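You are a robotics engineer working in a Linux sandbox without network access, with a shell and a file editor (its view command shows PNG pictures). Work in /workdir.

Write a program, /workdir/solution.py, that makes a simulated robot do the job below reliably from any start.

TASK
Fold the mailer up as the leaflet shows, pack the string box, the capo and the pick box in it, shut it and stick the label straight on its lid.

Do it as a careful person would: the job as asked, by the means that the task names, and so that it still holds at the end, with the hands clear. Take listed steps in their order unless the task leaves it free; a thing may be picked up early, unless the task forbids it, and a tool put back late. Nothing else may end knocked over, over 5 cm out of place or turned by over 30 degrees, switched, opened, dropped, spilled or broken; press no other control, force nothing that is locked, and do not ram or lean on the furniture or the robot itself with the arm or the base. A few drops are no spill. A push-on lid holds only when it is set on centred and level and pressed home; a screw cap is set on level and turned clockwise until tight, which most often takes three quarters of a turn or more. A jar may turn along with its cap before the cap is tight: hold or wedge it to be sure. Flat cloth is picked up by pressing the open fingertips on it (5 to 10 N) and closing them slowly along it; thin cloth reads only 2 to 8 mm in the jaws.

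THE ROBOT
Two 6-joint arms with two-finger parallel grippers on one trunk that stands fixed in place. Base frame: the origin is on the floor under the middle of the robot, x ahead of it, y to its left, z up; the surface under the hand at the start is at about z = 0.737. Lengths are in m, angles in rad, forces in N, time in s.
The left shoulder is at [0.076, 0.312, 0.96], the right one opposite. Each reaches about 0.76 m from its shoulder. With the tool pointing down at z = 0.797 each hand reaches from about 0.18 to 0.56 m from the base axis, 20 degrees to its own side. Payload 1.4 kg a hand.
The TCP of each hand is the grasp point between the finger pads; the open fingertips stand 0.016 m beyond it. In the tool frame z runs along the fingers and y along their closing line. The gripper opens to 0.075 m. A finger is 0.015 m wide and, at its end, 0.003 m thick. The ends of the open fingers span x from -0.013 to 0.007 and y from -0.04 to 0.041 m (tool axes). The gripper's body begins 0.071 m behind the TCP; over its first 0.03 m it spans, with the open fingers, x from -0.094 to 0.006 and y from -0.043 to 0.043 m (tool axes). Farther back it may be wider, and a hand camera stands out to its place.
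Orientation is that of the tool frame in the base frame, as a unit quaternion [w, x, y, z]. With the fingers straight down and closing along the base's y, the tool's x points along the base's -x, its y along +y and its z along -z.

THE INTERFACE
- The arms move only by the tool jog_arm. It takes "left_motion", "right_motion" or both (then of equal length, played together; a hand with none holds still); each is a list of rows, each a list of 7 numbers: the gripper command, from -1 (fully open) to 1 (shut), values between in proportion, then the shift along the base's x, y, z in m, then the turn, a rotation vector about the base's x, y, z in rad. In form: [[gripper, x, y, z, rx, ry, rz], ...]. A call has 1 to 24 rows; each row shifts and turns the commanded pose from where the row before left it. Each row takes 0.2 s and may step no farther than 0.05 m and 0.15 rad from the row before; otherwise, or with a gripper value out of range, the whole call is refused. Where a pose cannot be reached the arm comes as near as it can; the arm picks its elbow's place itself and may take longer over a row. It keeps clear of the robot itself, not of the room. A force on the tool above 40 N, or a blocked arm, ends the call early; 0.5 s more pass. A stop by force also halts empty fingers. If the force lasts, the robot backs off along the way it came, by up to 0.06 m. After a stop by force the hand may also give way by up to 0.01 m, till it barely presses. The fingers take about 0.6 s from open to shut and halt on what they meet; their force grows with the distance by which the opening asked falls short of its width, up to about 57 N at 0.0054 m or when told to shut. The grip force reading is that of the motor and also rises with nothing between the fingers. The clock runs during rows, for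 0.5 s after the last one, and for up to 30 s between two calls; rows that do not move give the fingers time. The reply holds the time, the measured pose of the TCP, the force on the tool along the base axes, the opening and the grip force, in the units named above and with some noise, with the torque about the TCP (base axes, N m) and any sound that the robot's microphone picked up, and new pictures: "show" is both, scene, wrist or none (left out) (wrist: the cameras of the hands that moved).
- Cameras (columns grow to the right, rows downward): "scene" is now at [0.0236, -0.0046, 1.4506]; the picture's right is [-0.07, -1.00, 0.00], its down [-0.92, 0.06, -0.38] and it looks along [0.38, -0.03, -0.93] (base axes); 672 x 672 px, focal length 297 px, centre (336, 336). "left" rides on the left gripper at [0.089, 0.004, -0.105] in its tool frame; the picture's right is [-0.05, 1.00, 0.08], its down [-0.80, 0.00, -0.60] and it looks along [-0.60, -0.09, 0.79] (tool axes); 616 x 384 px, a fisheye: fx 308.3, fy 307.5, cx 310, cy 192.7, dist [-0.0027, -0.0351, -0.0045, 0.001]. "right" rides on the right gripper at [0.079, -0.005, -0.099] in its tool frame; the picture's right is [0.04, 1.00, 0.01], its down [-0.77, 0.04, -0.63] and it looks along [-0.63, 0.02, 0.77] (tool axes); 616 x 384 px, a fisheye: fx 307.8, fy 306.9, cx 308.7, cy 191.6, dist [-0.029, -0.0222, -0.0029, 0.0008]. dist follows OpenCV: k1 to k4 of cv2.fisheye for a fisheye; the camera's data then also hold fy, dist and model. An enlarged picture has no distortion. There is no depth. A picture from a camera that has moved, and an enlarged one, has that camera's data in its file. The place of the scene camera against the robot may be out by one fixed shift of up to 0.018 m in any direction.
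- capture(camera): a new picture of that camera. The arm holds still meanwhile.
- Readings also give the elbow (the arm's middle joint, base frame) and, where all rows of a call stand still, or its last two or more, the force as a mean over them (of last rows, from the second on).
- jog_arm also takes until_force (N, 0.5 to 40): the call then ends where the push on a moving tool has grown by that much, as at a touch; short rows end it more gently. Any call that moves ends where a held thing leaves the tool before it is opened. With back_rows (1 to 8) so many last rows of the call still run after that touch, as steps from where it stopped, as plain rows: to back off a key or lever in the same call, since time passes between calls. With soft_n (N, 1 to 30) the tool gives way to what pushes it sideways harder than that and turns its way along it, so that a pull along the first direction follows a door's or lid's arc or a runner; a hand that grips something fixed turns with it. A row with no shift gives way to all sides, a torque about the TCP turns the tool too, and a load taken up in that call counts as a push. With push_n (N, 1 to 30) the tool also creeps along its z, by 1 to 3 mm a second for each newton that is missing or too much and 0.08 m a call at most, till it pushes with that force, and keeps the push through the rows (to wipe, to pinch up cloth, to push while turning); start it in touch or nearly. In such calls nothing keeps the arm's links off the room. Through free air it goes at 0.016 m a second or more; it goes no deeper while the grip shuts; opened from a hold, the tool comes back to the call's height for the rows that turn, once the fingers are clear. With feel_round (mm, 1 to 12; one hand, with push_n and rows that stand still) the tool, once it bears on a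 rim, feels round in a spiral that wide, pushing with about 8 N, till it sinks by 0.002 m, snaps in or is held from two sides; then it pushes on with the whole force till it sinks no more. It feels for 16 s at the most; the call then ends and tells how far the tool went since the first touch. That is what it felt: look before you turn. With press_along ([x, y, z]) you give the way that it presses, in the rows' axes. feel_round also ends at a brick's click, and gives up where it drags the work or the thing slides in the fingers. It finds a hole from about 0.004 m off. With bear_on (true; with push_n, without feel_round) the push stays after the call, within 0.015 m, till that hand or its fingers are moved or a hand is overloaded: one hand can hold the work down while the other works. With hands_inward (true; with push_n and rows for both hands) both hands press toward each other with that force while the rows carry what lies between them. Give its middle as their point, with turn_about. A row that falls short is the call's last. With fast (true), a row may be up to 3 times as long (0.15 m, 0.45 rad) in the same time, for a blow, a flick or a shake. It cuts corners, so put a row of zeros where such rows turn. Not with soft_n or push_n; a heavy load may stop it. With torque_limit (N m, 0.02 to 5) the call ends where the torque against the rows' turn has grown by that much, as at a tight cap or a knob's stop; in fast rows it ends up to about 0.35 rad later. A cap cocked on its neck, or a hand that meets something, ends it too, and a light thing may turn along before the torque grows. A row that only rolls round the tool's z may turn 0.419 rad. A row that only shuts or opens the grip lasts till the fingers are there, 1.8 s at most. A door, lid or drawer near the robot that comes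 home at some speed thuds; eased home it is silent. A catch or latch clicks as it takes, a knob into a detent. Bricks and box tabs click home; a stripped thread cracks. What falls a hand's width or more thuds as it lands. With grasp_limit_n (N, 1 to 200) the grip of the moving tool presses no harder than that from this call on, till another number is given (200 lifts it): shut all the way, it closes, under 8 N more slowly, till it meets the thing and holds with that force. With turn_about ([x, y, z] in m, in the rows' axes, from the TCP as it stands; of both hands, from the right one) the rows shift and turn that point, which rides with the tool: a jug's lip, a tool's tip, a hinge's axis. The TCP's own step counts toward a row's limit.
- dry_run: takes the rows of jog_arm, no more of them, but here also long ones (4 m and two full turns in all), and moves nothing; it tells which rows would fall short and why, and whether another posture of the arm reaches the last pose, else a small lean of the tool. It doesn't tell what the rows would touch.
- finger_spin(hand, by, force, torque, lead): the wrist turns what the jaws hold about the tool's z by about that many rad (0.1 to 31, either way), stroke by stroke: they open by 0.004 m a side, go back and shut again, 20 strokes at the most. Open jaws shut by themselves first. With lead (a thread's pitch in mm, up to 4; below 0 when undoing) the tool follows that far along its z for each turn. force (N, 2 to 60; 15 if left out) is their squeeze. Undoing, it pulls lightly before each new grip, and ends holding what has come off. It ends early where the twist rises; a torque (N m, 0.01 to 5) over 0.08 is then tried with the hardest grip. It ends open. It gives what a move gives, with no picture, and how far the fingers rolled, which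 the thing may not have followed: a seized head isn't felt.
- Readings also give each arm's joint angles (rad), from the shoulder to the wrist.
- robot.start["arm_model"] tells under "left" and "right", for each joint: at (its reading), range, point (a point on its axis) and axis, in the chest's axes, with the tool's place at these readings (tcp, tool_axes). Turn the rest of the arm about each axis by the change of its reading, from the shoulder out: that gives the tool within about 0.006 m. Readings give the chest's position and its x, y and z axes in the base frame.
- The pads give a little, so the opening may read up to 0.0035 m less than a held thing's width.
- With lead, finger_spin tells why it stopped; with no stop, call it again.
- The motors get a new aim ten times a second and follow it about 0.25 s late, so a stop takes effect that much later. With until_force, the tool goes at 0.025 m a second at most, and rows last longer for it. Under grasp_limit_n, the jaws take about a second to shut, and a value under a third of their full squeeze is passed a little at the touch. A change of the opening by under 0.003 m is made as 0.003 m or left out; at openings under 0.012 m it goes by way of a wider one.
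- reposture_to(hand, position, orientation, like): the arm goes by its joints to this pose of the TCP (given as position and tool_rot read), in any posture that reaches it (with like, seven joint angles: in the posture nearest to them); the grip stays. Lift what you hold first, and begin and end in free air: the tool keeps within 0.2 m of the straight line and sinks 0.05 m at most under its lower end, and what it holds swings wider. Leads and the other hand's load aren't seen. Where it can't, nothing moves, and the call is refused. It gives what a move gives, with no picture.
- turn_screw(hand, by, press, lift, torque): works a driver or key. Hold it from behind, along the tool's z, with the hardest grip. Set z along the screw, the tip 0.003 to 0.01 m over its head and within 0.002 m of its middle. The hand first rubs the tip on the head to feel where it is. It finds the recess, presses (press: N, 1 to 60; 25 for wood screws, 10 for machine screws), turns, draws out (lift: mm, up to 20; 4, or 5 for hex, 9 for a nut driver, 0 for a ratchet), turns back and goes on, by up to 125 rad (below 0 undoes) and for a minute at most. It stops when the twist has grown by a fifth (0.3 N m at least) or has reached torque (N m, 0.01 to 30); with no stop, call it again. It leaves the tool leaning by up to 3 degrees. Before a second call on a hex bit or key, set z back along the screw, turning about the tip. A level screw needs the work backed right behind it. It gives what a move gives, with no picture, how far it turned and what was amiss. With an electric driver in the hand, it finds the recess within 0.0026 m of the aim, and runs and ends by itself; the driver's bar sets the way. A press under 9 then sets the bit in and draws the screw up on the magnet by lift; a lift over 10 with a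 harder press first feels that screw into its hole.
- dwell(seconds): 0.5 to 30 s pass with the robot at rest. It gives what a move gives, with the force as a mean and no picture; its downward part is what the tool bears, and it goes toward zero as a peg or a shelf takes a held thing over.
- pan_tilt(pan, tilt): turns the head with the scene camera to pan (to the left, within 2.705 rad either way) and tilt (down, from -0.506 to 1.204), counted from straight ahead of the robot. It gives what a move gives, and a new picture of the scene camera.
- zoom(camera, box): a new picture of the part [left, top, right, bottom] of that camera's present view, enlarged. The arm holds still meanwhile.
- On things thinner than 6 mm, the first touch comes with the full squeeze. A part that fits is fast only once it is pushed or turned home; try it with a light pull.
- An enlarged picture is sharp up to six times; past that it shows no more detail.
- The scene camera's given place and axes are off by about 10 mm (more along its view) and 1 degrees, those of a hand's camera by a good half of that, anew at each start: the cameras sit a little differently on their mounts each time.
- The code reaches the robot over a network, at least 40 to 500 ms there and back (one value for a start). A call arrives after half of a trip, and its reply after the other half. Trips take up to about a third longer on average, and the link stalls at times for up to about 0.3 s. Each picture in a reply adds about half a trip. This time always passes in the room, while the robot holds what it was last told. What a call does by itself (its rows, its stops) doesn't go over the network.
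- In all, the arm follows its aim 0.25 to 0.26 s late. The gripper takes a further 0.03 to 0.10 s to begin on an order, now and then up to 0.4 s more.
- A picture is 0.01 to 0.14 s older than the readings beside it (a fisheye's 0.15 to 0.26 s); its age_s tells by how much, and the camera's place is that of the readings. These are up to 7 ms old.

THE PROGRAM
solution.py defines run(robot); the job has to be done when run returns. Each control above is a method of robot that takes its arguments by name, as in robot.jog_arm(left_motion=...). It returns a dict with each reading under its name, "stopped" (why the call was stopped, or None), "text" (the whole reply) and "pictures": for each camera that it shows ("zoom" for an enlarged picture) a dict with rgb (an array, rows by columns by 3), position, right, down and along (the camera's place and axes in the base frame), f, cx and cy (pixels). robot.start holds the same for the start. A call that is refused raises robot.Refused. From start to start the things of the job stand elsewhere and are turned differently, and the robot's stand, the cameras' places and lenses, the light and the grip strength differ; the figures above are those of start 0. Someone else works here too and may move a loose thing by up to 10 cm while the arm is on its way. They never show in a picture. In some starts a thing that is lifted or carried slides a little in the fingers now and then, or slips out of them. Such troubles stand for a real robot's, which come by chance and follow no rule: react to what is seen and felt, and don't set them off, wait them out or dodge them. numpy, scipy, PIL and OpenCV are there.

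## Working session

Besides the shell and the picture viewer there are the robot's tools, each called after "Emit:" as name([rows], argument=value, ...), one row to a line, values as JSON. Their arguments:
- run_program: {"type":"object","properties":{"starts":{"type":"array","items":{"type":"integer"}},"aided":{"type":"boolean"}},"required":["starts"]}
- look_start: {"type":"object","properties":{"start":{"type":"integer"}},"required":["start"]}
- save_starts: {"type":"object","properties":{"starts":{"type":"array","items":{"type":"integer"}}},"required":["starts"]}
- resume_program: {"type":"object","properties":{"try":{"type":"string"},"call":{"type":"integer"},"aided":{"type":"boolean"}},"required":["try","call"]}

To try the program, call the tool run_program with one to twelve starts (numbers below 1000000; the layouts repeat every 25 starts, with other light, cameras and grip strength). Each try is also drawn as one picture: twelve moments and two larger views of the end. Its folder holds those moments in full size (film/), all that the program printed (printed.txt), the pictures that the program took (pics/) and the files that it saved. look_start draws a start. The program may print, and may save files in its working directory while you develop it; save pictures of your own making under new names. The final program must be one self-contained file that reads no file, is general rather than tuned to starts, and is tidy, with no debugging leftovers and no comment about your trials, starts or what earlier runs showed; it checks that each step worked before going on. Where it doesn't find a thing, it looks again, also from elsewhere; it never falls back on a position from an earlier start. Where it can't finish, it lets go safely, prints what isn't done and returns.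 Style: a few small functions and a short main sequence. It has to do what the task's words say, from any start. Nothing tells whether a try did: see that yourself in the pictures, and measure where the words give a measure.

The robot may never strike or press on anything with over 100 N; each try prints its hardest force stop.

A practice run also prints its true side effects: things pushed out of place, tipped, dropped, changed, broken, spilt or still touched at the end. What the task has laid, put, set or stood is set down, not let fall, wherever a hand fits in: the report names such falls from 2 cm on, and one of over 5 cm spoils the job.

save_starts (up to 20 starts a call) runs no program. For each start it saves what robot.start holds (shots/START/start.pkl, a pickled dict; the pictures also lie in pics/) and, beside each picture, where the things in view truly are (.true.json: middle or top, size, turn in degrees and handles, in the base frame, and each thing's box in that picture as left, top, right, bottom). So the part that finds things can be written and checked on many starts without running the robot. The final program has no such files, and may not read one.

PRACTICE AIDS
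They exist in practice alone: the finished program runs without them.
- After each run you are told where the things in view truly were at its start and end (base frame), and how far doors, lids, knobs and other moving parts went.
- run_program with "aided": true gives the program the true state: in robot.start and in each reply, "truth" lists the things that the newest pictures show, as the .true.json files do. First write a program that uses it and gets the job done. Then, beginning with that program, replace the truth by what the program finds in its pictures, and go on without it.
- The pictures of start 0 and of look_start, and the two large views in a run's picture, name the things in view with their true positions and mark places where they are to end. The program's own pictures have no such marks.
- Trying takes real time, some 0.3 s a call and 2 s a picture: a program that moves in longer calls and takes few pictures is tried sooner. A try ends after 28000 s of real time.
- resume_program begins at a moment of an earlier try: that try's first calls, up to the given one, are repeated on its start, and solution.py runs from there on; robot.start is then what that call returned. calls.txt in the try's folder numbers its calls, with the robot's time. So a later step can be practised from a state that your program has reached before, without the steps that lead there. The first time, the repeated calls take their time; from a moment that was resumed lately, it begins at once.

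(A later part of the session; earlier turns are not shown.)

```bash
cd /workdir && cat src/g_hold.py src/h_walls.py
```

```text
# ---------------------------------------------------------------- holding and moving the mailer

END = {LEFT: "L", RIGHT: "R"}
PLACES = A(list(product(np.arange(0.33, 0.52, 0.02), np.arange(-0.26, 0.27, 0.02), rad(np.arange(-130, -49, 8)))))
# Places (x, y, yaw) where the arms best reach the work.
FOR_WALLS, FOR_SIDES, FOR_LID = A([0.455, -0.02, -1.34]), A([0.435, 0, -1.54]), A([0.4, 0, -1.57])


class Hinge(NamedTuple):
    """Places and tool axes about a point of a crease (mm, degrees; at 0 its panel lies along flat)."""
    point: np.ndarray
    axis: np.ndarray
    flat: np.ndarray

    def along(self, angle):
        return rot(self.axis * rad(angle)) @ self.flat

    def at(self, radius, angle, ahead=0.0):
        return self.point + (self.along(angle) * radius + self.along(angle + 90) * ahead) / 1000

    def next(self, radius, angle):
        """The crease at the far edge of this one's panel."""
        return self._replace(point=self.at(radius, angle))

    def tool(self, angle, lean, camera):
        """The hand stands out at this angle, closes across the crease, leans along it and has its camera that way."""
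        return frame(-self.along(angle) - self.axis * np.tan(rad(lean)), x=self.axis * camera)

    def pushing(self, length, angle, R, gap, overlap=0, force=0.0):
        """The pose in which one finger's pad, reaching that far over the panel's far edge, holds it at this angle."""
        z, y = R[:, 2], R[:, 1] * np.sign(np.cross(R[:, 1], R[:, 2]) @ self.axis)
        inward = z / np.linalg.norm(np.cross(z, self.axis)) if z @ self.along(angle + 90) < 0 else -self.along(angle)
        return Pose(self.at(length, angle, -CARD / 2) + inward * overlap / 1000 + y * gap / 2, R, gap, force * self.along(angle + 90))

    def turned(self, pose, angle):
        R = rot(self.axis * rad(angle))
        return pose.carried(R, self.point - R @ self.point)


def crease(rig, name, place):
    """A panel's crease as it lies now, at this u or v of the pattern."""
    parent, (u, v), (a, b), _ = PANELS[name]
    R, t = rig.world.panels()[parent]
    return Hinge(t + R @ A([place if a else u, v if a else place, CARD / 2]) / 1000, R @ [a, b, 0], R @ [-b, a, 0])


def tilted(rig, toward, tilt, camera):
    """Tool axes for a hand that leans by tilt toward a way (u, v), with its camera toward a way (u, v)."""
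    return frame(-rig.way(*toward) * np.sin(rad(tilt)) - UP * np.cos(rad(tilt)), x=rig.way(*camera))


def pressing(p, R, force):
    """Touch first and only then bear down, so that nothing slides."""
    return [Pose(p + 0.018 * UP, R), Pose(p - 0.003 * UP, R), Pose(p, R, 0.0, -force * UP)]


def pin_options(rig, spots, force, height=CARD):
    """Ways for a hand to hold the mailer down at one of these spots (dislike, u, v)."""
    return [(dislike + (tilt / 35) ** 2, Way(hold=pressing(p, R, force)))
            for dislike, u, v in spots for p in [rig.at(u, v, height)] for tilt, R in LEANS]


def wall_grip_options(rig, hand, force):
    """Ways to grip a finished side wall and press it down, with a twist that keeps the mailer's far end on the table too."""
    s, options = SIDE[hand], []
    for place, lean, camera in product((-24, -10), (12, 20, 26), (s, -s)):
        outer = crease(rig, "outer" + END[hand], place)
        grip = Pose(outer.at(18, 90, 3.3), outer.tool(90, s * lean, camera))
        borne = Pose(grip.p, rot(rig.way(0, -s) * force * 0.005) @ grip.R, 0.0, -force * UP)
        options.append((abs(lean - 20) / 8 + (place + 24) / 20 + (camera != s), Way(hold=[grip.back(0.06, gap=0.04), grip.moved(gap=0.04), grip, borne])))
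    return options


def take_hold(rig, ways):
    """Follow ways whose last two poses are the touch and the press."""
    rig.exits.update({h: way[-2::-1] for h, way in ways.items()})
    rig.move({h: way[:-2] for h, way in ways.items()}, step=0.02, grasp_limit_n=200)
    rig.settle(*ways, within=0.002)
    rig.move({h: way[-2:-1] for h, way in ways.items()}, step=0.008, wait=2)
    rig.move({h: way[-1:] for h, way in ways.items()}, step=0.01)


def draw_back(rig, hand):
    """Ease off and take a hand out of whatever it is in."""
    rig.trim[hand] = np.zeros(3)
    pose = Pose(*rig.pose(hand), min(rig.gap(hand) + 0.015, OPEN))
    options = [(dislike, [pose.back(far).moved(UP * high)])
               for dislike, far, high in ((30, 0, 0.005), (0, 0.06, 0.01), (2, 0.03, 0.04), (4, 0, 0.06), (15, 0.025, 0.005))]
    with suppress(Trouble):
        rig.move({hand: [pose] + options[rig.rate(hand, options, rig.world.card())[0].argmin()][1]}, step=0.012)


def let_go(rig):
    for _ in range(3):
        exits, rig.exits = rig.exits, {}
        with suppress(Trouble):
            if exits:
                rig.move({h: way[:1] for h, way in exits.items()}, step=0.015)
                rig.trim.update({h: np.zeros(3) for h in exits})
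                rig.move(exits, step=0.015)
            return rig.park()
        for hand in HANDS:
            draw_back(rig, hand)
    raise Trouble("the arms do not get clear")


def crowding(rig, places):
    """For each of these places, the cost of the mailer coming near other things or the robot, or its floor near the table's edge."""
    now = rig.world.place()
    middles = places * LEVEL + rig.at(0, 0) * UP
    edges = (rig.world.edges()[0][::3] - rig.at(0, 0)) @ rot(UP * (now - places)) + middles[:, None]
    room = np.minimum(rig.room(edges), edges[..., 0] - 0.12).min(1)
    return short(room, 0.025, 0.008) + short(-rig.table.distance(middles), 0.09, 0.02)


def next_stop(rig, goal):
    """A place on the way to a goal that takes only a small turn and shift."""
    now = rig.world.place()
    turn = (goal[2] - now[2] + np.pi) % (2 * np.pi) - np.pi
    hops = np.ceil(np.hypot(turn / 0.55, np.linalg.norm((goal - now) * LEVEL) / 0.1))
    if hops < 2:
        return A([*goal[:2], now[2] + turn])
    stops = now + A([(x, y, turn / hops) for x, y in product(np.arange(-0.07, 0.075, 0.01), repeat=2)])
    cost = sum(crowding(rig, places) for places in (stops, (stops + now) / 2, stops + UP * turn / hops / 4))
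    return stops[(cost + np.linalg.norm((stops - goal) * LEVEL, axis=1) / 0.03).argmin()]


def slide_options(rig, hand, motions):
    """Ways for a hand to press on a level panel on its own side and take that along. The fingers creep on card, so they go farther."""
    panels = rig.world.panels()
    spots = [("lid", 55, 152), ("lid", 55, 200)] if rig.world.angle("lid") > 80 else [
        ("floor", 55, 0), ("outer", 125, 0), ("front", 70, -88), ("back", 70, 88), ("lid", 40, 150)]
    for (name, u, v), end in product(spots, HANDS):
        R, t = panels.get(name + END[end]) or panels[name]
        spot = t + R @ flat([(SIDE[end] * u, v)])[0] + UP * CARD / 2000
        track = A([turn @ spot + shift for turn, shift in motions])
        track += 0.55 * (track - track[2])
        aside, drag = -SIDE[hand] * (motions[2][0] @ (spot - rig.at(0, 0)))[1], 4 * unit(track[-1] - spot + 1e-9) - 10 * UP
        for tilt, R in LEANS[::2] if abs(R[2, 2]) > 0.99 and aside > 0 else []:
            yield 5 - aside / 0.04 + (tilt / 25) ** 2, Way(
                hold=pressing(track[0], R, 10), draw=[Pose(p, R, 0.0, drag) for p in track[1:]], leave=pressing(track[-1], R, 0)[1::-1])


def move_mailer(rig, goal):
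    """Take the mailer over the table: by a finished side wall if it is open and has one, else under both hands."""
    world = rig.world
    motions = [motion(world.place(), place) for place in np.linspace(world.place(), goal, 5)]
    if world.angle("outerL") > 80 > world.angle("lid"):
        plans = [{h: ([(dislike, Way(hold=way, draw=[way[-1].carried(*m) for m in motions[1:]], leave=way.carried(*motions[-1])[-2::-1]))
                       for dislike, way in wall_grip_options(rig, h, 0.5)], [-UP])} for h in HANDS if world.angle("outer" + END[h]) > 80]
        ways = rig.best(min(plans, key=lambda plan: rig.weigh(plan)[0]))
    else:
        ways = rig.best({h: (list(slide_options(rig, h, motions)), world.card()) for h in HANDS})
    rig.travel({h: way[0] for h, way in ways.items()})
    check_mailer(rig)
    take_hold(rig, {h: way.hold for h, way in ways.items()})
    rig.exits = {}
    rig.move({h: way.draw for h, way in ways.items()}, step=0.008, turn=0.08)
    rig.settle(*ways, within=0.004, most=0.025)
    world.x[world.PLACE], rig.exits = goal, {h: way.leave for h, way in ways.items()}
    let_go(rig)
    look(rig)


def make_room(rig, plans, wish):
    """The hands' ways for a step, after moving the mailer if they reach it much better elsewhere."""
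    world, planned = rig.world, rig.world.place()

    def weigh(place, least=np.inf):
        R, t = motion(planned, place)
        return rig.weigh({h: ([(dislike, way.carried(R, t)) for dislike, way in options], card @ R.T + t)
                          for h, (options, card) in plans.items()}, least=least)
    for bother in (6, 20, 60):
        (least, ways), goal = weigh(world.place()), None
        if least < bother:
            return ways
        dislikes = place_dislikes(rig, wish) + bother
        order = dislikes.copy()
        for _ in range(40):
            k = order.argmin()
            if order[k] >= least:
                break
            cost = dislikes[k] + weigh(PLACES[k], least - dislikes[k])[0]
            least, goal = (cost, PLACES[k]) if cost < least else (least, goal)
            order += 6 * np.exp(-(((PLACES - PLACES[k]) / [0.03, 0.045, 0.2]) ** 2).sum(1))
            order[k] = np.inf
        if goal is None:
            break
        shift_mailer(rig, goal)
    ways = weigh(world.place())[1]
    if not ways:
        raise Trouble("there is no room for the arms to do it")
    return ways


def place_dislikes(rig, wish):
    dislikes = crowding(rig, PLACES) + (((PLACES - wish) / [0.035, 0.1, 0.22]) ** 2).sum(1)
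    return dislikes - dislikes.min()


def shift_mailer(rig, goal):
    for _ in range(12):
        stop = next_stop(rig, goal)
        move_mailer(rig, stop)
        if np.allclose(stop[:2], goal[:2]):
            return
    raise Trouble("the mailer does not turn")


def make_sure(rig, seen, place):
    """Go on only if a thing is still seen in its place, or was found there again after the arms had hidden it."""
    if not seen and not any(np.linalg.norm(place - doubt) < 0.006 for doubt in rig.doubts):
        rig.doubts.append(place)
        raise Doubt("it is not seen where it was")


def check_mailer(rig):
    rig.world.loosen(0.001, 0.5)
    make_sure(rig, rig.world.see(rig.close_view(rig.at(0, 50, 30), 0.27), WIDE[3:]), rig.at(0, 0))


def set_to(rig, wish, hand, work, hold):
    """Bring a hand to the beginning of its work and let the other one hold the mailer. Both plans are (options, card to avoid)."""
    world, other = rig.world, OTHER[hand]
    ways = make_room(rig, {hand: (list(work[0]), work[1]), other: hold}, wish)
    planned = world.place()
    rig.travel({h: way[0] for h, way in ways.items()})
    check_mailer(rig)
    take_hold(rig, {other: ways[other].carried(*motion(planned, world.place()))})
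    world.loosen(0.003, 1)
    world.see(rig.view(hand))
    return ways[hand].carried(*motion(planned, world.place()))


def persist(rig, what, step, is_done, tries=4):
    """Take a step until it is seen to be done. Both are told how often it has been taken before."""
    rig.doubts, failures = [], 0
    while failures < tries and len(rig.doubts) < 12:
        try:
            step(failures)
        except Trouble as trouble:
            print(f"{what}: {trouble}")
            failures -= isinstance(trouble, Doubt)
            for hand in set(HANDS) - set(rig.exits):
                draw_back(rig, hand)
        let_go(rig)
        if is_done(max(failures, 0)):
            return
        failures += 1
    raise Trouble(f"{what} does not work")
# ---------------------------------------------------------------- front and back walls

FORE = {"front": -1, "back": 1}
FINGER_EDGES = np.concatenate([np.linspace(b[k], b[k + 4], 12) for b in hand_blocks(0)[:2] for k in range(12)])


def prise_way(hinge, radius, angle, lean, camera, grip):
    """One finger's pad presses on a flat panel's cut edge and takes it up by friction."""
    R = hinge.tool(84, lean, camera)
    finger = R[:, 1] * np.sign(R[:, 1] @ hinge.flat) * 0.025 - UP * 0.006 * abs(np.sin(rad(lean)))

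    def pose(r, a, height, inward=0.0, lift=0.0):
        return Pose(hinge.at(radius + r, a) + UP * (height - CARD / 2) / 1000 - finger, R, 0.05,
                    lift * hinge.along(a + 90) - inward * hinge.along(a))
    return [pose(7, 0, 22), pose(4, 0, 4), pose(4, 0, -4), pose(4, 0, -2, 0, -3.5), pose(-1, 0, -2, grip, -3.5), pose(-1, 0, 7, grip, 1)] + [
        pose(-1, angle * s, 0, grip, 1) for s in (0.3, 0.5, 0.75, 1)]


def prise(rig, hand, way):
    """Take a flat panel up by its edge; a finger that slips over the edge shoots inward and tries again."""
    inward = unit(way[4].force * LEVEL)
    for _ in range(4):
        rig.move({hand: way[:2]}, step=0.012)
        rig.settle(hand, within=0.0012)
        rig.push(hand, way[2:4], step=0.004)
        rig.push(hand, way[4:5], step=0.004, wait=2)
        before = (rig.pose(hand)[0] - way[5].p) @ inward
        rig.push(hand, way[5:6], step=0.004)
        if (rig.pose(hand)[0] - way[5].p) @ inward < min(0.009, before + 0.004):
            rig.push(hand, way[6:], step=0.01, wait=7)
            rig.trim[hand] *= 0
            return
        rig.push(hand, [way[0].moved(inward * 0.02)], step=0.012)
    raise Trouble("a flap does not come up from the table")


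def pinch(rig, hand, way, step=0.012):
    rig.move({hand: way}, step=step, wait=4, grasp_limit_n=200)
    if rig.gap(hand) < 0.001:
        raise Trouble("the fingers close on nothing")


def sweeping(hinge, radius, angle, R, depth, out, force=0.0):
    """The pose in which shut fingers push a panel round its crease, reaching behind it by depth past the edge that faces out."""
    hull = FINGER_EDGES @ R.T * 1000
    behind = hull[hull @ out < depth] @ hinge.along(angle + 90)
    return Pose(hinge.at(radius, angle, -behind.max()), R, 0.0, force * hinge.along(angle + 90))


def tip_options(rig, wall):
    """Ways to prise a left ear up, take it by its faces, tip its wall up with it and press it flat again."""
    name, f = wall[0] + "earL", FORE[wall]
    hinge, edge, ear = crease(rig, wall, 0), crease(rig, name, 82 * f), crease(rig, name, 87 * f)
    for slant, lean, camera, lift in product((-8, 0, 8), (-24, -12, 0, 12, 24), (1, -1), (44, 54)):
        R, up = ear.tool(56, lean, camera), prise_way(edge, 57.2, 56, slant, camera, 3.5)
        under = [ear.pushing(r, 0, R, 0.07).moved(UP * h) for r, h in ((70, 0.03), (63, 0.004), (45, 0.004))]
        grip = Pose(ear.at(25, 56), R)
        top = hinge.turned(grip, lift)
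        down = [Pose(rig.at(-u, f * v, w), up[0].R) for u, v, w in ((128, 58, 70), (132, 64, 30), (138, 69, 4))]
        lying = rig.world.angle(name) < 12
        yield (slant / 5) ** 2 + abs(lean) / 20 + (54 - lift) / 5, Way(
            prise=up * lying, off=[up[-1].eased(rig.way(-1, 0, 1) * 0.015)] * lying + under[:1], pinch=under[1:] + [grip],
            lift=[hinge.turned(grip, lift / 2), top], leave=[top.back(0.045, gap=0.04), down[0]], flatten=down[1:] + [down[2].moved(force=-2 * UP)])


def tip_wall(rig, wall):
    world, ear = rig.world, wall[0] + "earL"
    spots = [(abs(u - 10) / 30 + (50 - v) / 20, u, FORE[wall] * v) for u in (-10, 20, 50, 80) for v in (30, 48)]
    way = set_to(rig, FOR_WALLS, LEFT, (tip_options(rig, wall), world.card([ear, wall, "outerL"])),
                 (pin_options(rig, spots, 12), world.card(**{wall: 54})))
    if way.prise:
        prise(rig, LEFT, way.prise)
    rig.push(LEFT, way.off, step=0.015)
    pinch(rig, LEFT, way.pinch, 0.01)
    rig.move({LEFT: way.lift}, step=0.008, turn=0.08, wait=14)
    rig.move({LEFT: [way.lift[-1].moved(gap=0.04)]}, wait=1)
    rig.move({LEFT: way.leave}, step=0.025)
    rig.move({LEFT: way.flatten}, step=0.012, wait=5)
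    rig.move({LEFT: way.flatten[::-1]}, step=0.015)
    world.expect(0, **{wall: 18, ear: 9})


def front_options(rig):
    """Ways to push the front wall up and over with one open finger."""
    angles = np.linspace(rig.world.angle("front"), 158, 11)
    for u, lean, camera, first in product((26, 45), (-30, -15, 0, 15, 30), (1, -1), (62, 72)):
        wall = crease(rig, "front", -u)
        push = [wall.pushing(55, a, wall.tool(np.interp(a, (20, 110), (first, 90)), lean, camera), 0.035, 12, 4.5 * (a > angles[0])) for a in angles]
        near = [push[0].moved(rig.way(0, -1) * 0.012 + UP * h) for h in (0.045, 0)]
        yield (lean / 25) ** 2 + (first - 62 + u - 26) / 10, Way(near=near, push=push)


def fold_front(rig):
    world = rig.world
    spots = [(abs(u - 10) / 30 + abs(v - 10) / 20, u, v) for u in (-10, 15, 40) for v in (10, 25)]
    way = set_to(rig, FOR_WALLS, LEFT, (front_options(rig), world.card(["front", "fearL", "fearR"])),
                 (pin_options(rig, spots, 18), world.card(front=145)))
    rig.move({LEFT: way.near}, step=0.015)
    rig.track(LEFT, way.push)
    rig.call("dwell", seconds=4)
    rig.trim[LEFT] *= 0
    upright = min(way.push, key=lambda pose: abs(rig.local(pose.p)[1] + 48))
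    back = [pose.eased() for pose in way.push[::-1] if rig.local(pose.p)[1] >= rig.local(upright.p)[1]]
    rig.push(LEFT, back + [upright.eased(UP * 0.04)], step=0.015)
    world.expect(0, front=85)


def lid_raise_options(rig):
    """Ways to take the lid, and the back wall with it, up by a finger behind its wing."""
    start, table = rig.world.angle("back"), rig.at(0, 0, 3)[2]
    for near, far, tilt, first in product((-0.6, -0.35, -0.1), (-0.1, 0.1), (60, 70), (54, 64)):
        push = []
        for angle in (start - 3, *np.linspace(start + 10, 106, 6)):
            toward, lean, u, radius, force = (np.interp(angle, (start, 45, 70, 100), values) for values in (
                (near, near / 2, far, far), (first, 80, 75, tilt), (113, 110, 103, 96), (130, 130, 125, 120), (0, 2, 2, 2)))
            pose = sweeping(crease(rig, "back", -u), radius, angle, tilted(rig, (-1, toward), lean, (0, -1)), 133 - u, rig.way(-1, 0), force)
            push.append(pose.moved(UP * max(0, table - pose.p[2])))
        yield (64 - first) / 5 - 2 * near - 4 * far, Way(
            near=[push[0].moved(rig.way(-1, 0, 0.8) * 0.06), push[0].moved(rig.way(-1, 0, 0.2) * 0.03), push[0]], push=push[1:],
            leave=[push[-2].eased(), push[-4].eased(), push[-4].eased(rig.way(-1, 0) * 0.055)])


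def raise_lid(rig):
    world = rig.world
    spots = [(abs(u - 10) / 30 + abs(v - 10) / 20, u, v) for u in (0, 20, 40) for v in (10, -15)]
    way = set_to(rig, FOR_WALLS, LEFT, (lid_raise_options(rig), world.card(["back", "lid", "tuck", "wingL", "bearL"])),
                 (pin_options(rig, spots, 14), world.card(back=106)))
    rig.move({LEFT: way.near}, step=0.015)
    rig.move({LEFT: way.push}, step=0.015, wait=18)
    rig.move({LEFT: way.leave}, step=0.025)
    world.expect(0, back=55)


def lid_over_options(rig):
    """Ways to lay the standing lid over the floor, by a finger that slides from behind its tuck flap toward the wall."""
    start, out = rig.world.angle("back"), rig.way(-1, 0)
    for toward, first, camera in product((-0.25, -0.05, 0.15), (55, 68, 80), (0, 1, 3)):
        push = [sweeping(crease(rig, "back", -u), radius, angle, tilted(rig, (-1, toward), tilt, (-roll * camera, -1)), 27, out, force)
                for angle, radius, u, tilt, roll, force in (
                    (start - 5, 190, 56, first, 0, 0), ((start + 80) / 2, 190, 56, first, 0, 1), (88, 190, 56, first, 0, 1),
                    (100, 190, 56, first, 0, 1), (113, 188, 56, first, 0, 1.2), (128, 175, 55, 50, 0.1, 1.3),
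                    (139, 135, 45, 35, 0.3, 1.7), (149, 95, 35, 25, 0.7, 2.4), (158, 68, 30, 20, 1, 3.5))]
        yield 1.6 - camera / 3 - 4 * toward, Way(near=[push[0].moved(out * 0.05), push[0]], push=push[1:],
                                                 leave=[pose.eased() for pose in push[-2:0:-1]] + [push[1].eased(out * 0.05)])


def lay_lid_over(rig):
    world = rig.world
    spots = [(abs(u - 186) / 15 + abs(v) / 20, u, v) for u in (175, 186, 200) for v in (0, -25)]
    way = set_to(rig, FOR_WALLS, LEFT, (lid_over_options(rig), world.card(["back", "lid", "tuck", "wingL", "wingR", "bearL", "bearR"])),
                 (pin_options(rig, spots, 24), world.card(back=145)))
    rig.move({LEFT: way.near}, step=0.015)
    rig.move({LEFT: way.push}, step=0.02, wait=20)
    rig.move({LEFT: way.leave}, step=0.025)
    world.expect(0, back=85)


def raise_wall(rig, wall):
    """Card springs back, so a wall is folded nearly flat over the floor to stay upright."""
    def step(_):
        if rig.world.angle(wall) < 10:
            tip_wall(rig, wall)
        elif wall == "front":
            fold_front(rig)
        elif rig.world.angle(wall) < 40:
            raise_lid(rig)
        else:
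            lay_lid_over(rig)

    def stands(tries):
        look(rig, {wall: np.arange(0, 106, 1.5)}, {wall[0] + "earL": range(0, 50, 4)})
        return rig.world.angle(wall) > 81 - 1.5 * tries
    persist(rig, f"raising the {wall} wall", step, stands, 8)
```

```bash
cd /workdir && cat src/i_sides.py src/j_pack.py src/k_lid.py src/l_label.py src/m_main.py
```

```text
# ---------------------------------------------------------------- ears and side walls

def ear_options(rig, hand, wall, peak):
    """Ways to push an ear of a standing wall round with the shut fingertips, low down so that the wall is not bent back."""
    s, f, name = SIDE[hand], FORE[wall], wall[0] + "ear" + END[hand]
    ear, upward = crease(rig, name, 72 * f), crease(rig, wall, 0).along(rig.world.angle(wall))
    for first, last, roll in product(((25, 0), (45, 0), (45, 0.4)), ((20, -0.8), (30, -1), (32, -4), (42, -1.5)), range(-120, 121, 30)):
        a, b = (Pose(UP, leaning(rig.way(s, toward * f), tilt, roll)) for tilt, toward in (first, last))
        push = [sweeping(ear, 43, angle, a.toward(b, np.interp(angle, (30, 130), (0, 1))).R, 35, upward)
                for angle in np.linspace(rig.world.angle(name) - 16, peak, 10)]
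        overhang = (FINGER_EDGES @ b.R.T @ (ear.along(peak + 90) + upward / 12)).max()
        yield (first[0] / 40) ** 2 + (last[0] / 40) ** 2 + short(-overhang, -0.009, 0.003), Way(
            push=[push[0].back(0.055)] + push, leave=[push[-3].moved(UP * 0.005), push[-3].back(0.06)])


def hold_for_side(rig, hand, force):
    """The plan by which the other hand holds the mailer while this one works at its side."""
    other = OTHER[hand]
    if rig.world.angle("outer" + END[other]) > 80:
        return wall_grip_options(rig, other, 22), rig.world.card([name + END[other] for name in ("outer", "top", "inner", "fear", "bear")])
    return pin_options(rig, [((u - 40) / 30, SIDE[other] * u, 0) for u in (40, 60, 125)], force), rig.world.card(lid=rig.world.angle("lid") + 12)


def fold_ear(rig, hand, wall):
    world, ear = rig.world, wall[0] + "ear" + END[hand]

    def step(tries):
        way = set_to(rig, FOR_SIDES, hand, (ear_options(rig, hand, wall, 170 + 4 * tries), world.card([ear])), hold_for_side(rig, hand, 16))
        rig.move({hand: way.push}, step=0.015, wait=10 + 10 * tries)
        rig.move({hand: way.leave}, step=0.02)
        world.expect(0, **{ear: 90})

    def is_in(tries):
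        look(rig, {ear: range(0, 121, 3)})
        return world.angle(ear) > 82 - 3 * tries
    persist(rig, f"folding the {hand} {wall} ear in", step, is_in)


def side_lift_options(rig, hand):
    """Ways to prise a side flap up, bend its inner wall over, take that by the faces and lift the outer wall with it."""
    s, outer = SIDE[hand], crease(rig, "outer" + END[hand], -8)
    lying = rig.world.angle("top" + END[hand]) < 20
    for slant, lean, camera in product((-8, 0, 8), (0, 12, 24, 32), (s, -s)):
        def held(angle, direction, radius=25, gap=0.0, force=0.0):
            return Pose(outer.next(55, angle).at(radius, direction), outer.tool(direction, s * lean, camera), gap, force * outer.along(angle + 90))

        def behind(direction, radius=59.6, overlap=16, angle=0, gap=0.0, force=0.0):
            return outer.next(55, angle).pushing(radius, direction, outer.tool(72, s * lean, camera), gap, overlap, force)
        up = prise_way(outer, 114.6, 20, slant, camera, 8)[:6] + [
            prise_way(outer.next(55, 7), 59.6, a, np.interp(a, (20, 80), (slant, s * lean)), camera, grip)[-1]
            for a, grip in ((10, 7), (30, 5.5), (48, 4.5), (65, 4), (80, 3.5), (93, 2.5))]
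        yield (slant / 5) ** 2 + lean / 20, Way(
            prise=up * lying, under=[behind(75, 82, 0, gap=0.05), behind(55, 82, 0), behind(30, 82, 0), behind(8, 69, 0)],
            bend=[behind(a, angle=lift, force=1.8) for a, lift in ((45, 7), (75, 7), (100, 6), (120, 4), (140, 1), (155, 0), (168, 0))],
            over=[behind(a) for a in (150, 120, 90, 60)] + [held(0, 80, 80), held(0, 88, 75, 0.06), held(0, 88, gap=0.06)], pinch=[held(0, 88)],
            lift=[held(20, 94, force=4.5), held(42, 98, force=4.5), held(62, 102, force=4)],
            leave=[held(34, 100), held(30, 100, gap=0.04), held(30, 92, 75, OPEN)])


def lift_side(rig, hand):
    world, flap = rig.world, [name + END[hand] for name in ("outer", "top", "inner")]
    way = set_to(rig, FOR_SIDES, hand, (side_lift_options(rig, hand), world.card(flap)), hold_for_side(rig, hand, 18))
    if way.prise:
        prise(rig, hand, way.prise)
    rig.push(hand, way.under, step=0.02)
    rig.push(hand, way.bend, step=0.012, wait=18)
    rig.push(hand, way.over, step=0.02)
    pinch(rig, hand, way.pinch)
    rig.push(hand, way.lift, step=0.01, wait=16)
    rig.push(hand, way.leave, step=0.012)
    world.expect(0, **dict(zip(flap, (28, 66, 0))))


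def side_roll_options(rig, hand):
    """Ways to stand a side wall up with one finger, tip its inner wall over with the other and squeeze it home."""
    s, start = SIDE[hand], rig.world.angle("outer" + END[hand])
    for place, lean, camera in product((-6, -16), (12, 20, 28), (s, -s)):
        outer = crease(rig, "outer" + END[hand], place)

        def fork(angle, tool, gap=OPEN, overlap=12, force=3.5, length=56):
            return outer.pushing(length, angle, outer.tool(tool, s * lean, camera), max(gap, 0.0094), overlap, force).moved(gap=gap)
        yield (lean / 25) ** 2 - (place + 6) / 20, Way(
            near=[fork(start, 85, OPEN, -30, 0, 75), fork(start - 6, 65, OPEN, -15, 0, 66), fork(start - 10, 55, OPEN, 8, 0)],
            stand=[fork(35, 52), fork(55, 46), fork(72, 40), fork(85, 36)],
            roll=[fork(*pose, 2.5) for pose in ((84, 36, 0.04, 12), (84, 55, 0.04, 13), (84, 72, 0.04, 16), (85, 84, 0.044, 22),
                                                (86, 90, 0.044, 32), (87, 90, 0.04, 42))],
            home=[fork(88, 90, 0, 42, 1), fork(90, 93, 0, 50, 0)],
            leave=[fork(90, 90, 0.03, overlap, 0).moved(outer.flat * 0.008) for overlap in (48, -25)])


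def press_home(rig, hand, squeeze, deep):
    """Work the inner wall in over the ears, then stroke it down till its tabs click into the floor."""
    for _ in range(8):
        rig.move({hand: [squeeze]}, step=0.008, wait=4, grasp_limit_n=200)
        gap = rig.gap(hand)
        if gap < 0.012:
            rig.move({hand: [squeeze, deep.moved(force=-18 * UP)]}, step=0.012, wait=4, grasp_limit_n=22)
            rig.move({hand: [deep]}, step=0.015)
            if rig.heard("click"):
                return
        rig.move({hand: [squeeze.moved(gap=min(gap + 0.016, OPEN))]}, step=0.008, wait=1, grasp_limit_n=200)


def roll_side(rig, hand):
    world, flap = rig.world, [name + END[hand] for name in ("outer", "top", "inner", "fear", "bear")]
    way = set_to(rig, FOR_SIDES, hand, (side_roll_options(rig, hand), world.card(flap)), hold_for_side(rig, hand, 18))
    rig.heard("click")
    rig.move({hand: way.near}, step=0.02)
    rig.track(hand, way.stand)
    rig.trim[hand] *= 0
    rig.move({hand: way.roll}, step=0.008, wait=2)
    press_home(rig, hand, *way.home)
    rig.push(hand, way.leave[:1], wait=3, grasp_limit_n=200)
    rig.move({hand: way.leave}, step=0.02)
    world.expect(0, **dict(zip(flap, (90, 84, 96))))


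def fold_side(rig, hand):
    world = rig.world
    outer, top, inner = (name + END[hand] for name in ("outer", "top", "inner"))

    def step(_):
        (roll_side if world.angle(outer) > 15 and world.angle(top) + world.angle(inner) > 45 else lift_side)(rig, hand)

    def stands(_):
        look(rig, {outer: range(0, 96, 4), top: range(-int(world.angle(inner)), 181 - int(world.angle(inner)), 6)})
        return world.angle(outer) > 80 and world.angle(top) + world.angle(inner) > 165
    persist(rig, f"folding the {hand} side wall", step, stands, 7)
# ---------------------------------------------------------------- packing

SLOT = {"string box": 52, "pick box": -54, "capo": -2}      # where each thing goes, along u (mm)


def pack_options(rig, thing, u):
    """Ways to take a thing by its sides and set it down in the mailer, its length from front to back."""
    middle, axes, half = thing
    across = np.arctan2(*(rig.way(0, 1) @ axes)[1::-1]) % np.pi
    for quarter, lean, side, v, turn in product(range(4), (-30, -15, 0, 15, 25, 35), (0, -7, 7, -14, 14), (4, -10), (across, across - np.pi)):
        width, base = 2 * half[1 - quarter % 2], axes @ rot(UP * quarter * np.pi / 2)
        if width > 0.063 or v - half[0] * 1000 < -45:
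            continue
        level = base @ rot([0, -rad(lean), 0]) @ DOWN
        pick = Pose(middle + UP * (0.007 - half[2]), rot(base[:, 0] * rad(side)) @ level, min(width + 0.026, OPEN))
        place = Pose(rig.at(u, v, CARD + 7 + abs(u) / 25), rot(rig.way(0, -1) * u / 440) @ rot(UP * turn) @ level)
        yield (lean / 25) ** 2 + (side / 5) ** 2 + (4 - v) / 10 + 3 * (quarter % 2), Way(
            near=[pick.back(0.06), pick.back(0.018)], take=[pick, pick.moved(gap=0.0)],
            carry=[pick.moved(UP * 0.025, gap=0.0)] + [
                Pose(pick.p + (place.p - pick.p) * k + UP * 0.072, rot(UP * turn * k ** 2) @ level) for k in (0.1, 0.5, 0.78, 1)],
            lower=[place.moved(UP * 0.026), place], leave=[place.moved(UP * h, gap=width + 0.007) for h in (0, 0.07)])


def put_in(rig, name):
    world, thing = rig.world, rig.obstacles.pop(name)
    options, planned = list(pack_options(rig, thing, SLOT[name])), world.place()
    hand = min(HANDS, key=lambda h: rig.rate(h, options, world.card())[0].min())
    try:
        way = rig.best({hand: (options, world.card())})[hand]
    finally:
        rig.obstacles[name] = thing
    rig.travel({hand: way[0]})
    seen = find_item(name, rig.view(hand), thing.middle * LEVEL + rig.at(0, 0) * UP, 0.08)
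    make_sure(rig, seen and np.linalg.norm(seen.middle - thing.middle) < 0.012 and abs(seen.axes[:, 0] @ thing.axes[:, 1]) < 0.15, thing.middle)
    near = way.carried(np.eye(3), ((seen or thing).middle - thing.middle) * LEVEL)
    rig.move({hand: near.near})
    rig.settle(hand)
    rig.move({hand: near.take[:1]}, step=0.012)
    rig.move({hand: near.take[1:]}, wait=6, grasp_limit_n=10)
    for stretch in (near.carry[:1], way.carry[1:], way.lower[:1]):
        rig.move({hand: stretch}, step=0.025, turn=0.12)
        if rig.gap(hand) < 0.015:
            raise Trouble("it is not in the fingers")
        if stretch[-1] is way.carry[-1]:
            rig.exits[hand] = way.carry[:0:-1] + near[4::-1]
            check_mailer(rig)
            del rig.exits[hand]
    way = way.carried(*motion(planned, world.place()))
    rig.settle(hand)
    rig.move({hand: way.lower}, step=0.01)
    rig.move({hand: way.leave}, step=0.015)
    rig.obstacles[name] = thing._replace(middle=way.lower[-1].p)


def pack(rig, name):
    def is_in(_):
        thing = rig.obstacles[name] = locate(rig, name, rig.obstacles[name].middle)
        look(rig)
        return abs(rig.local(thing.middle)[0] - SLOT[name]) < 15 and abs(rig.local(thing.middle)[1]) < 45
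    is_in(0)
    persist(rig, f"packing the {name}", lambda _: put_in(rig, name), is_in, 5)
    del rig.obstacles[name]
# ---------------------------------------------------------------- the lid

LID = ["lid", "tuck", "wingL", "wingR"]


def backstop(rig, hand):
    """The plan by which a hand stands its shut fingers on the table right behind the back wall."""
    s, options = SIDE[hand], []
    for u, tilt, away, far in product((38, 48), (44, 52), (0.02, 0.15), ((0.08, 0.035, 0), (0.045, 0.025, 0.05), (0, 0.02, 0.07))):
        hold = pressing(rig.at(s * u, 74, 1), tilted(rig, (s, away), tilt, (0, -1)), 10)
        near = [hold[0].moved(rig.world.box()[0] @ (A(far) * [s, 1, 1])), hold[0].moved(rig.way(s, 0.4) * 0.01)]
        options.append(((u - 38) / 10 + 5 * away + 30 * far[2], Way(near=near, hold=hold[1:])))
    return options, rig.world.card(["back"])


def wing_options(rig, hand, peak):
    """Ways to take a wing of the standing lid by its faces from above and bend it in."""
    name, s = "wing" + END[hand], SIDE[hand]
    wing, start = crease(rig, name, 198), rig.world.angle(name)
    for lean in (50, 58, 65):
        def held(angle, gap=0.0):
            return Pose(wing.at(29, angle), wing.tool(angle, -s * lean, s), gap)
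        yield (lean - 50) / 4, Way(pinch=[held(start, 0.04).back(0.05), held(start, 0.04), held(start)],
                                   bend=[held(angle) for angle in np.linspace(start, peak, 8)[1:]],
                                   leave=[held(90), held(90, 0.03), held(90, 0.03).back(0.06)])


def tuck_options(rig, hand, wanted):
    """Ways to take the tuck flap by its faces and bend it forward."""
    s, a, b = SIDE[hand], rig.world.angle("lid"), rig.world.angle("tuck")
    for u, lean, camera, peak in product((0, s * 25), (0, 15, 30, 42), (1, -1), wanted - A([0, 9, 18])):
        lid = crease(rig, "lid", u)

        def held(angle, bend, radius=27, gap=0.0):
            return Pose(lid.next(119.5, angle).at(radius, angle + bend), lid.tool(angle + bend, s * lean, camera), gap)
        yield (lean / 30) ** 2 + (wanted - peak) / 4 + abs(u) / 50, Way(
            pinch=[held(a, b, 75, 0.05), held(a, b, gap=0.05), held(a, b)],
            bend=[held(*angles) for angles in np.linspace((a, b), (-6, peak), 6)[1:]],
            leave=[held(0, 0.58 * peak, radius, gap) for radius, gap in ((27, 0), (27, 0.04), (75, 0.04))])


def fold_flap(rig, hand, name, options, peak, least):
    """Bend a wing or the tuck flap until it stays at the least angle."""
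    world = rig.world

    def step(tries):
        way = set_to(rig, FOR_LID, hand, (options(rig, hand, peak + 6 * tries), world.card(LID)), backstop(rig, OTHER[hand]))
        pinch(rig, hand, way.pinch, 0.02)
        rig.move({hand: way.bend}, step=0.015, wait=22)
        rig.move({hand: way.leave}, step=0.02)
        world.expect(0, **{name: least + 5})

    def is_bent(tries):
        look(rig, {"lid": range(-10, 21, 2), name: range(0, 111, 4)})
        return world.angle(name) > least - 3 * tries
    persist(rig, f"folding the lid's {'tuck flap' if name == 'tuck' else hand + ' wing'}", step, is_bent)


def nearer_hand(rig):
    return LEFT if rig.at(0, 0)[1] > -0.02 else RIGHT


def fold_lid_flaps(rig):
    for hand in (RIGHT, LEFT):
        fold_flap(rig, hand, "wing" + END[hand], wing_options, 154, 79)
    fold_flap(rig, nearer_hand(rig), "tuck", tuck_options, 105, 40)


def shut_options(rig, hand):
    """Ways to lead the lid down with one finger on the tuck flap, steering that in behind the front wall, and the other on the lid."""
    s, a, b = SIDE[hand], rig.world.angle("lid"), rig.world.angle("tuck")
    lid, play = crease(rig, "lid", -s * 45), rig.way(0, 1) * 0.006
    for lean, camera in product((0, 12, 24, 34), (1, -1)):
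        lead = [Pose(lid.next(119.5, angle).at(38, angle + bend, -CARD / 2) + play * (back > 0) - gap / 2 * lid.along(tool + 90),
                     lid.tool(tool, s * lean, camera), gap, back * rig.way(0, 1) - down * UP)
                for angle, bend, tool, gap, back, down in (
                    (a, b, 10, 0.05, 0, 0), (a + 12, b + 8, 10, 0.05, 0, 1), (30, 78, 10, 0.05, 0, 2.5), (41, 100, 16, 0.046, 2, 2.5),
                    (49, 116, 22, 0.039, 2.3, 2.3), (57, 119, 26, 0.039, 2, 2), (66, 118, 30, 0.039, 1.5, 2), (75, 116, 32, 0.039, 1.5, 2))]
        home = [lid.pushing(119.5, angle, lid.tool(tool, s * lean, camera), gap, reach).moved(play, force=-down * UP)
                for angle, tool, gap, reach, down in ((75, 12, 0.044, 40, 1.5), (77, -8, 0.06, 42, 1.5), (91, -8, 0.06, 42, 4))]
        yield (lean / 20) ** 2, Way(near=[lead[0].moved(-far * lid.along(a + b + 110)) for far in (0.03, 0.007)],
                                    lower=lead[:5], insert=lead[5:], home=home, leave=[home[-1].eased(UP * 0.07)])


def lead_lid_down(rig):
    world, hand = rig.world, nearer_hand(rig)
    way = set_to(rig, FOR_LID, hand, (shut_options(rig, hand), world.card(LID)), backstop(rig, OTHER[hand]))
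    rig.move({hand: way.near})
    rig.settle(hand)
    rig.track(hand, way.lower, 0.016)
    ready = rig.goal[hand]
    rig.move({hand: [ready.moved(gap=0.018)]}, wait=18)
    rig.move({hand: [ready]}, wait=2)
    rig.track(hand, way.insert, 0.012)
    rig.trim[hand] *= 0.5
    rig.track(hand, way.home, 0.012)
    rig.call("dwell", seconds=3)
    rig.trim[hand] *= 0
    rig.push(hand, way.leave, step=0.02)
    world.expect(0, back=90, lid=90, tuck=90, wingL=90, wingR=90)


def is_shut(rig):
    """Look at the lid from the side, where a gaping one shows best."""
    world, hand = rig.world, nearer_hand(rig)
    s = SIDE[hand]
    options = [(abs(tilt - 15) / 10 + abs(camera), [Pose(rig.at(s * 60, 0, 150), tilted(rig, (s, 0), tilt, (s, camera)), OPEN)])
               for tilt in (0, 15, 30) for camera in (0, -0.5, 0.5, -1)]
    rig.travel({hand: rig.best({hand: (options, world.card(lid=0))})[hand][0]})
    view = rig.view(hand)
    world.expect(30, lid=90, tuck=90)
    world.search_box(view, 0.024, 7.5)
    world.search_folds(view, {"lid": range(0, 95, 3), "tuck": range(40, 121, 10)})
    world.see(view)
    rig.park()
    look(rig)
    return world.angle("back") + world.angle("lid") > 174


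def shut_lid(rig):
    persist(rig, "shutting the lid", lambda _: lead_lid_down(rig), lambda _: is_shut(rig), 2)
# ---------------------------------------------------------------- the label

LABEL_U, LID_TOP = 17, 57       # where the leaflet has the label, and the shut lid's height (mm)


def peel_options(label):
    """Ways to take the label by the edge that stands up from the feeder."""
    edge = Hinge(label.middle - 0.025 * label.axes[:, 0], label.axes[:, 1], -label.axes[:, 0])
    for angle, lean in product((35, 42, 49, 56, 62), (0, -8, 8)):
        grip = Pose(edge.at(5, 35), edge.tool(angle, lean, -1))
        ready = grip.moved(gap=0.062 * np.sin(rad(angle)))
        yield (angle - 35) / 4 + abs(lean) / 2, Way(near=[ready.back(0.04), ready.back(0.003)], take=[grip.moved(gap=0.02), grip],
                                                   peel=[grip.moved(UP * 0.1)])


def lay_options(rig, grip, label):
    """Ways to lay the held label on the lid, far end first, and to draw the fingers off its near end."""
    square = rig.world.box()[0] @ rot(UP * np.pi / 2) @ label.axes.T @ grip.R
    for tilt in (50, 42, 34):
        R = rot(rig.way(1, 0) * (rad(tilt) - np.arctan2(square[:, 2] @ rig.way(0, 1), -square[2, 2]))) @ square
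        lay = [Pose(rig.at(LABEL_U, 45 - r * np.cos(a), LID_TOP + r * np.sin(a)), R) for a, r in np.linspace((rad(45), 68), (rad(4), 66), 6)]
        free = lay[-1].moved(R[:, 1] * np.sign(R[2, 1]) * 0.006, gap=0.012)
        yield (50 - tilt) / 4, Way(near=[Pose(rig.at(LABEL_U, -20, 170), R), Pose(rig.at(LABEL_U, -28, 130), R)], lay=lay, open=[free],
                                   leave=[free.moved(rig.way(0, -1) * 0.044), free.moved(rig.way(0, -1) * 0.044 + UP * 0.03)])


def stick_label(rig):
    world, things = rig.world, rig.obstacles
    label, feeder = things.pop("label"), things.pop("feeder")
    try:
        way = rig.best({RIGHT: (list(peel_options(label)), world.card())})[RIGHT]
    finally:
        things.update(label=label, feeder=feeder)
    ways = make_room(rig, {RIGHT: (list(lay_options(rig, way.take[-1], label)), world.card(LID + ["front"])),
                           LEFT: (pin_options(rig, [(0, LABEL_U, 25)], 6, LID_TOP), world.card())}, FOR_LID)
    rig.travel({RIGHT: way[0]})
    rig.move({RIGHT: way.near}, step=0.012)
    rig.settle(RIGHT)
    rig.move({RIGHT: way.take}, wait=4, grasp_limit_n=200)
    rig.move({RIGHT: way.peel}, step=0.006)
    if rig.gap(RIGHT) < 0.0001:
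        raise Trouble("it is not in the fingers")
    del things["label"]
    way = ways[RIGHT]
    rig.travel({RIGHT: way[0]})
    rig.move({RIGHT: way.near + way.lay[:1]}, step=0.012)
    rig.settle(RIGHT)
    rig.move({RIGHT: way.lay}, step=0.005)
    rig.travel({LEFT: ways[LEFT][0]})
    take_hold(rig, {LEFT: ways[LEFT]})
    rig.move({RIGHT: way.open}, wait=3)
    rig.move({RIGHT: way.leave}, step=0.005)
    let_go(rig)


def rub_label(rig):
    """Stroke the label down from its middle toward both ends."""
    hand = nearer_hand(rig)
    options = [((tilt / 25) ** 2, Way(strokes=[pose for u, v in product((0, -19, 19), (-38, 38)) for pose in (
        *pressing(rig.at(LABEL_U + u, -v / 8, LID_TOP), R, 4), *pressing(rig.at(LABEL_U + u, v, LID_TOP), R, 4)[::-1])])) for tilt, R in LEANS[::3]]
    way = rig.best({hand: (options, rig.world.card())})[hand]
    rig.travel({hand: way[0]})
    rig.move({hand: way}, step=0.012)
    rig.park()


def label_lid(rig):
    note_label(rig, locate(rig, "label", rig.obstacles["label"].middle))
    stick_label(rig)
    rub_label(rig)
# ---------------------------------------------------------------- the job

def square_up(rig):
    """Turn the blank, if need be, so that its lid points away from the robot."""
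    def is_square(_):
        look(rig)
        return np.cos(rig.world.place()[2] - FOR_WALLS[2]) > np.cos(rad(30))
    if not is_square(0):
        persist(rig, "turning the blank", lambda _: shift_mailer(rig, PLACES[place_dislikes(rig, FOR_WALLS).argmin()]), is_square)


def steps():
    yield "finding the things", get_bearings
    yield "turning the blank", square_up
    for wall in FORE:
        yield f"raising the {wall} wall", partial(raise_wall, wall=wall)
    for hand, wall in product(HANDS, FORE):
        yield f"folding the {hand} {wall} ear in", partial(fold_ear, hand=hand, wall=wall)
    for hand in HANDS:
        yield f"folding the {hand} side wall", partial(fold_side, hand=hand)
    for name in SLOT:
        yield f"packing the {name}", partial(pack, name=name)
    yield "folding the lid's flaps", fold_lid_flaps
    yield "shutting the lid", shut_lid
    yield "sticking the label on", label_lid


def run(robot):
    rig, to_do = Rig(robot), list(steps())
    try:
        while to_do:
            to_do[0][1](rig)
            del to_do[0]
    except (Trouble, robot.Refused) as trouble:
        print(f"Stopped: {trouble}. Not done: {', '.join(what for what, _ in to_do)}.")
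```

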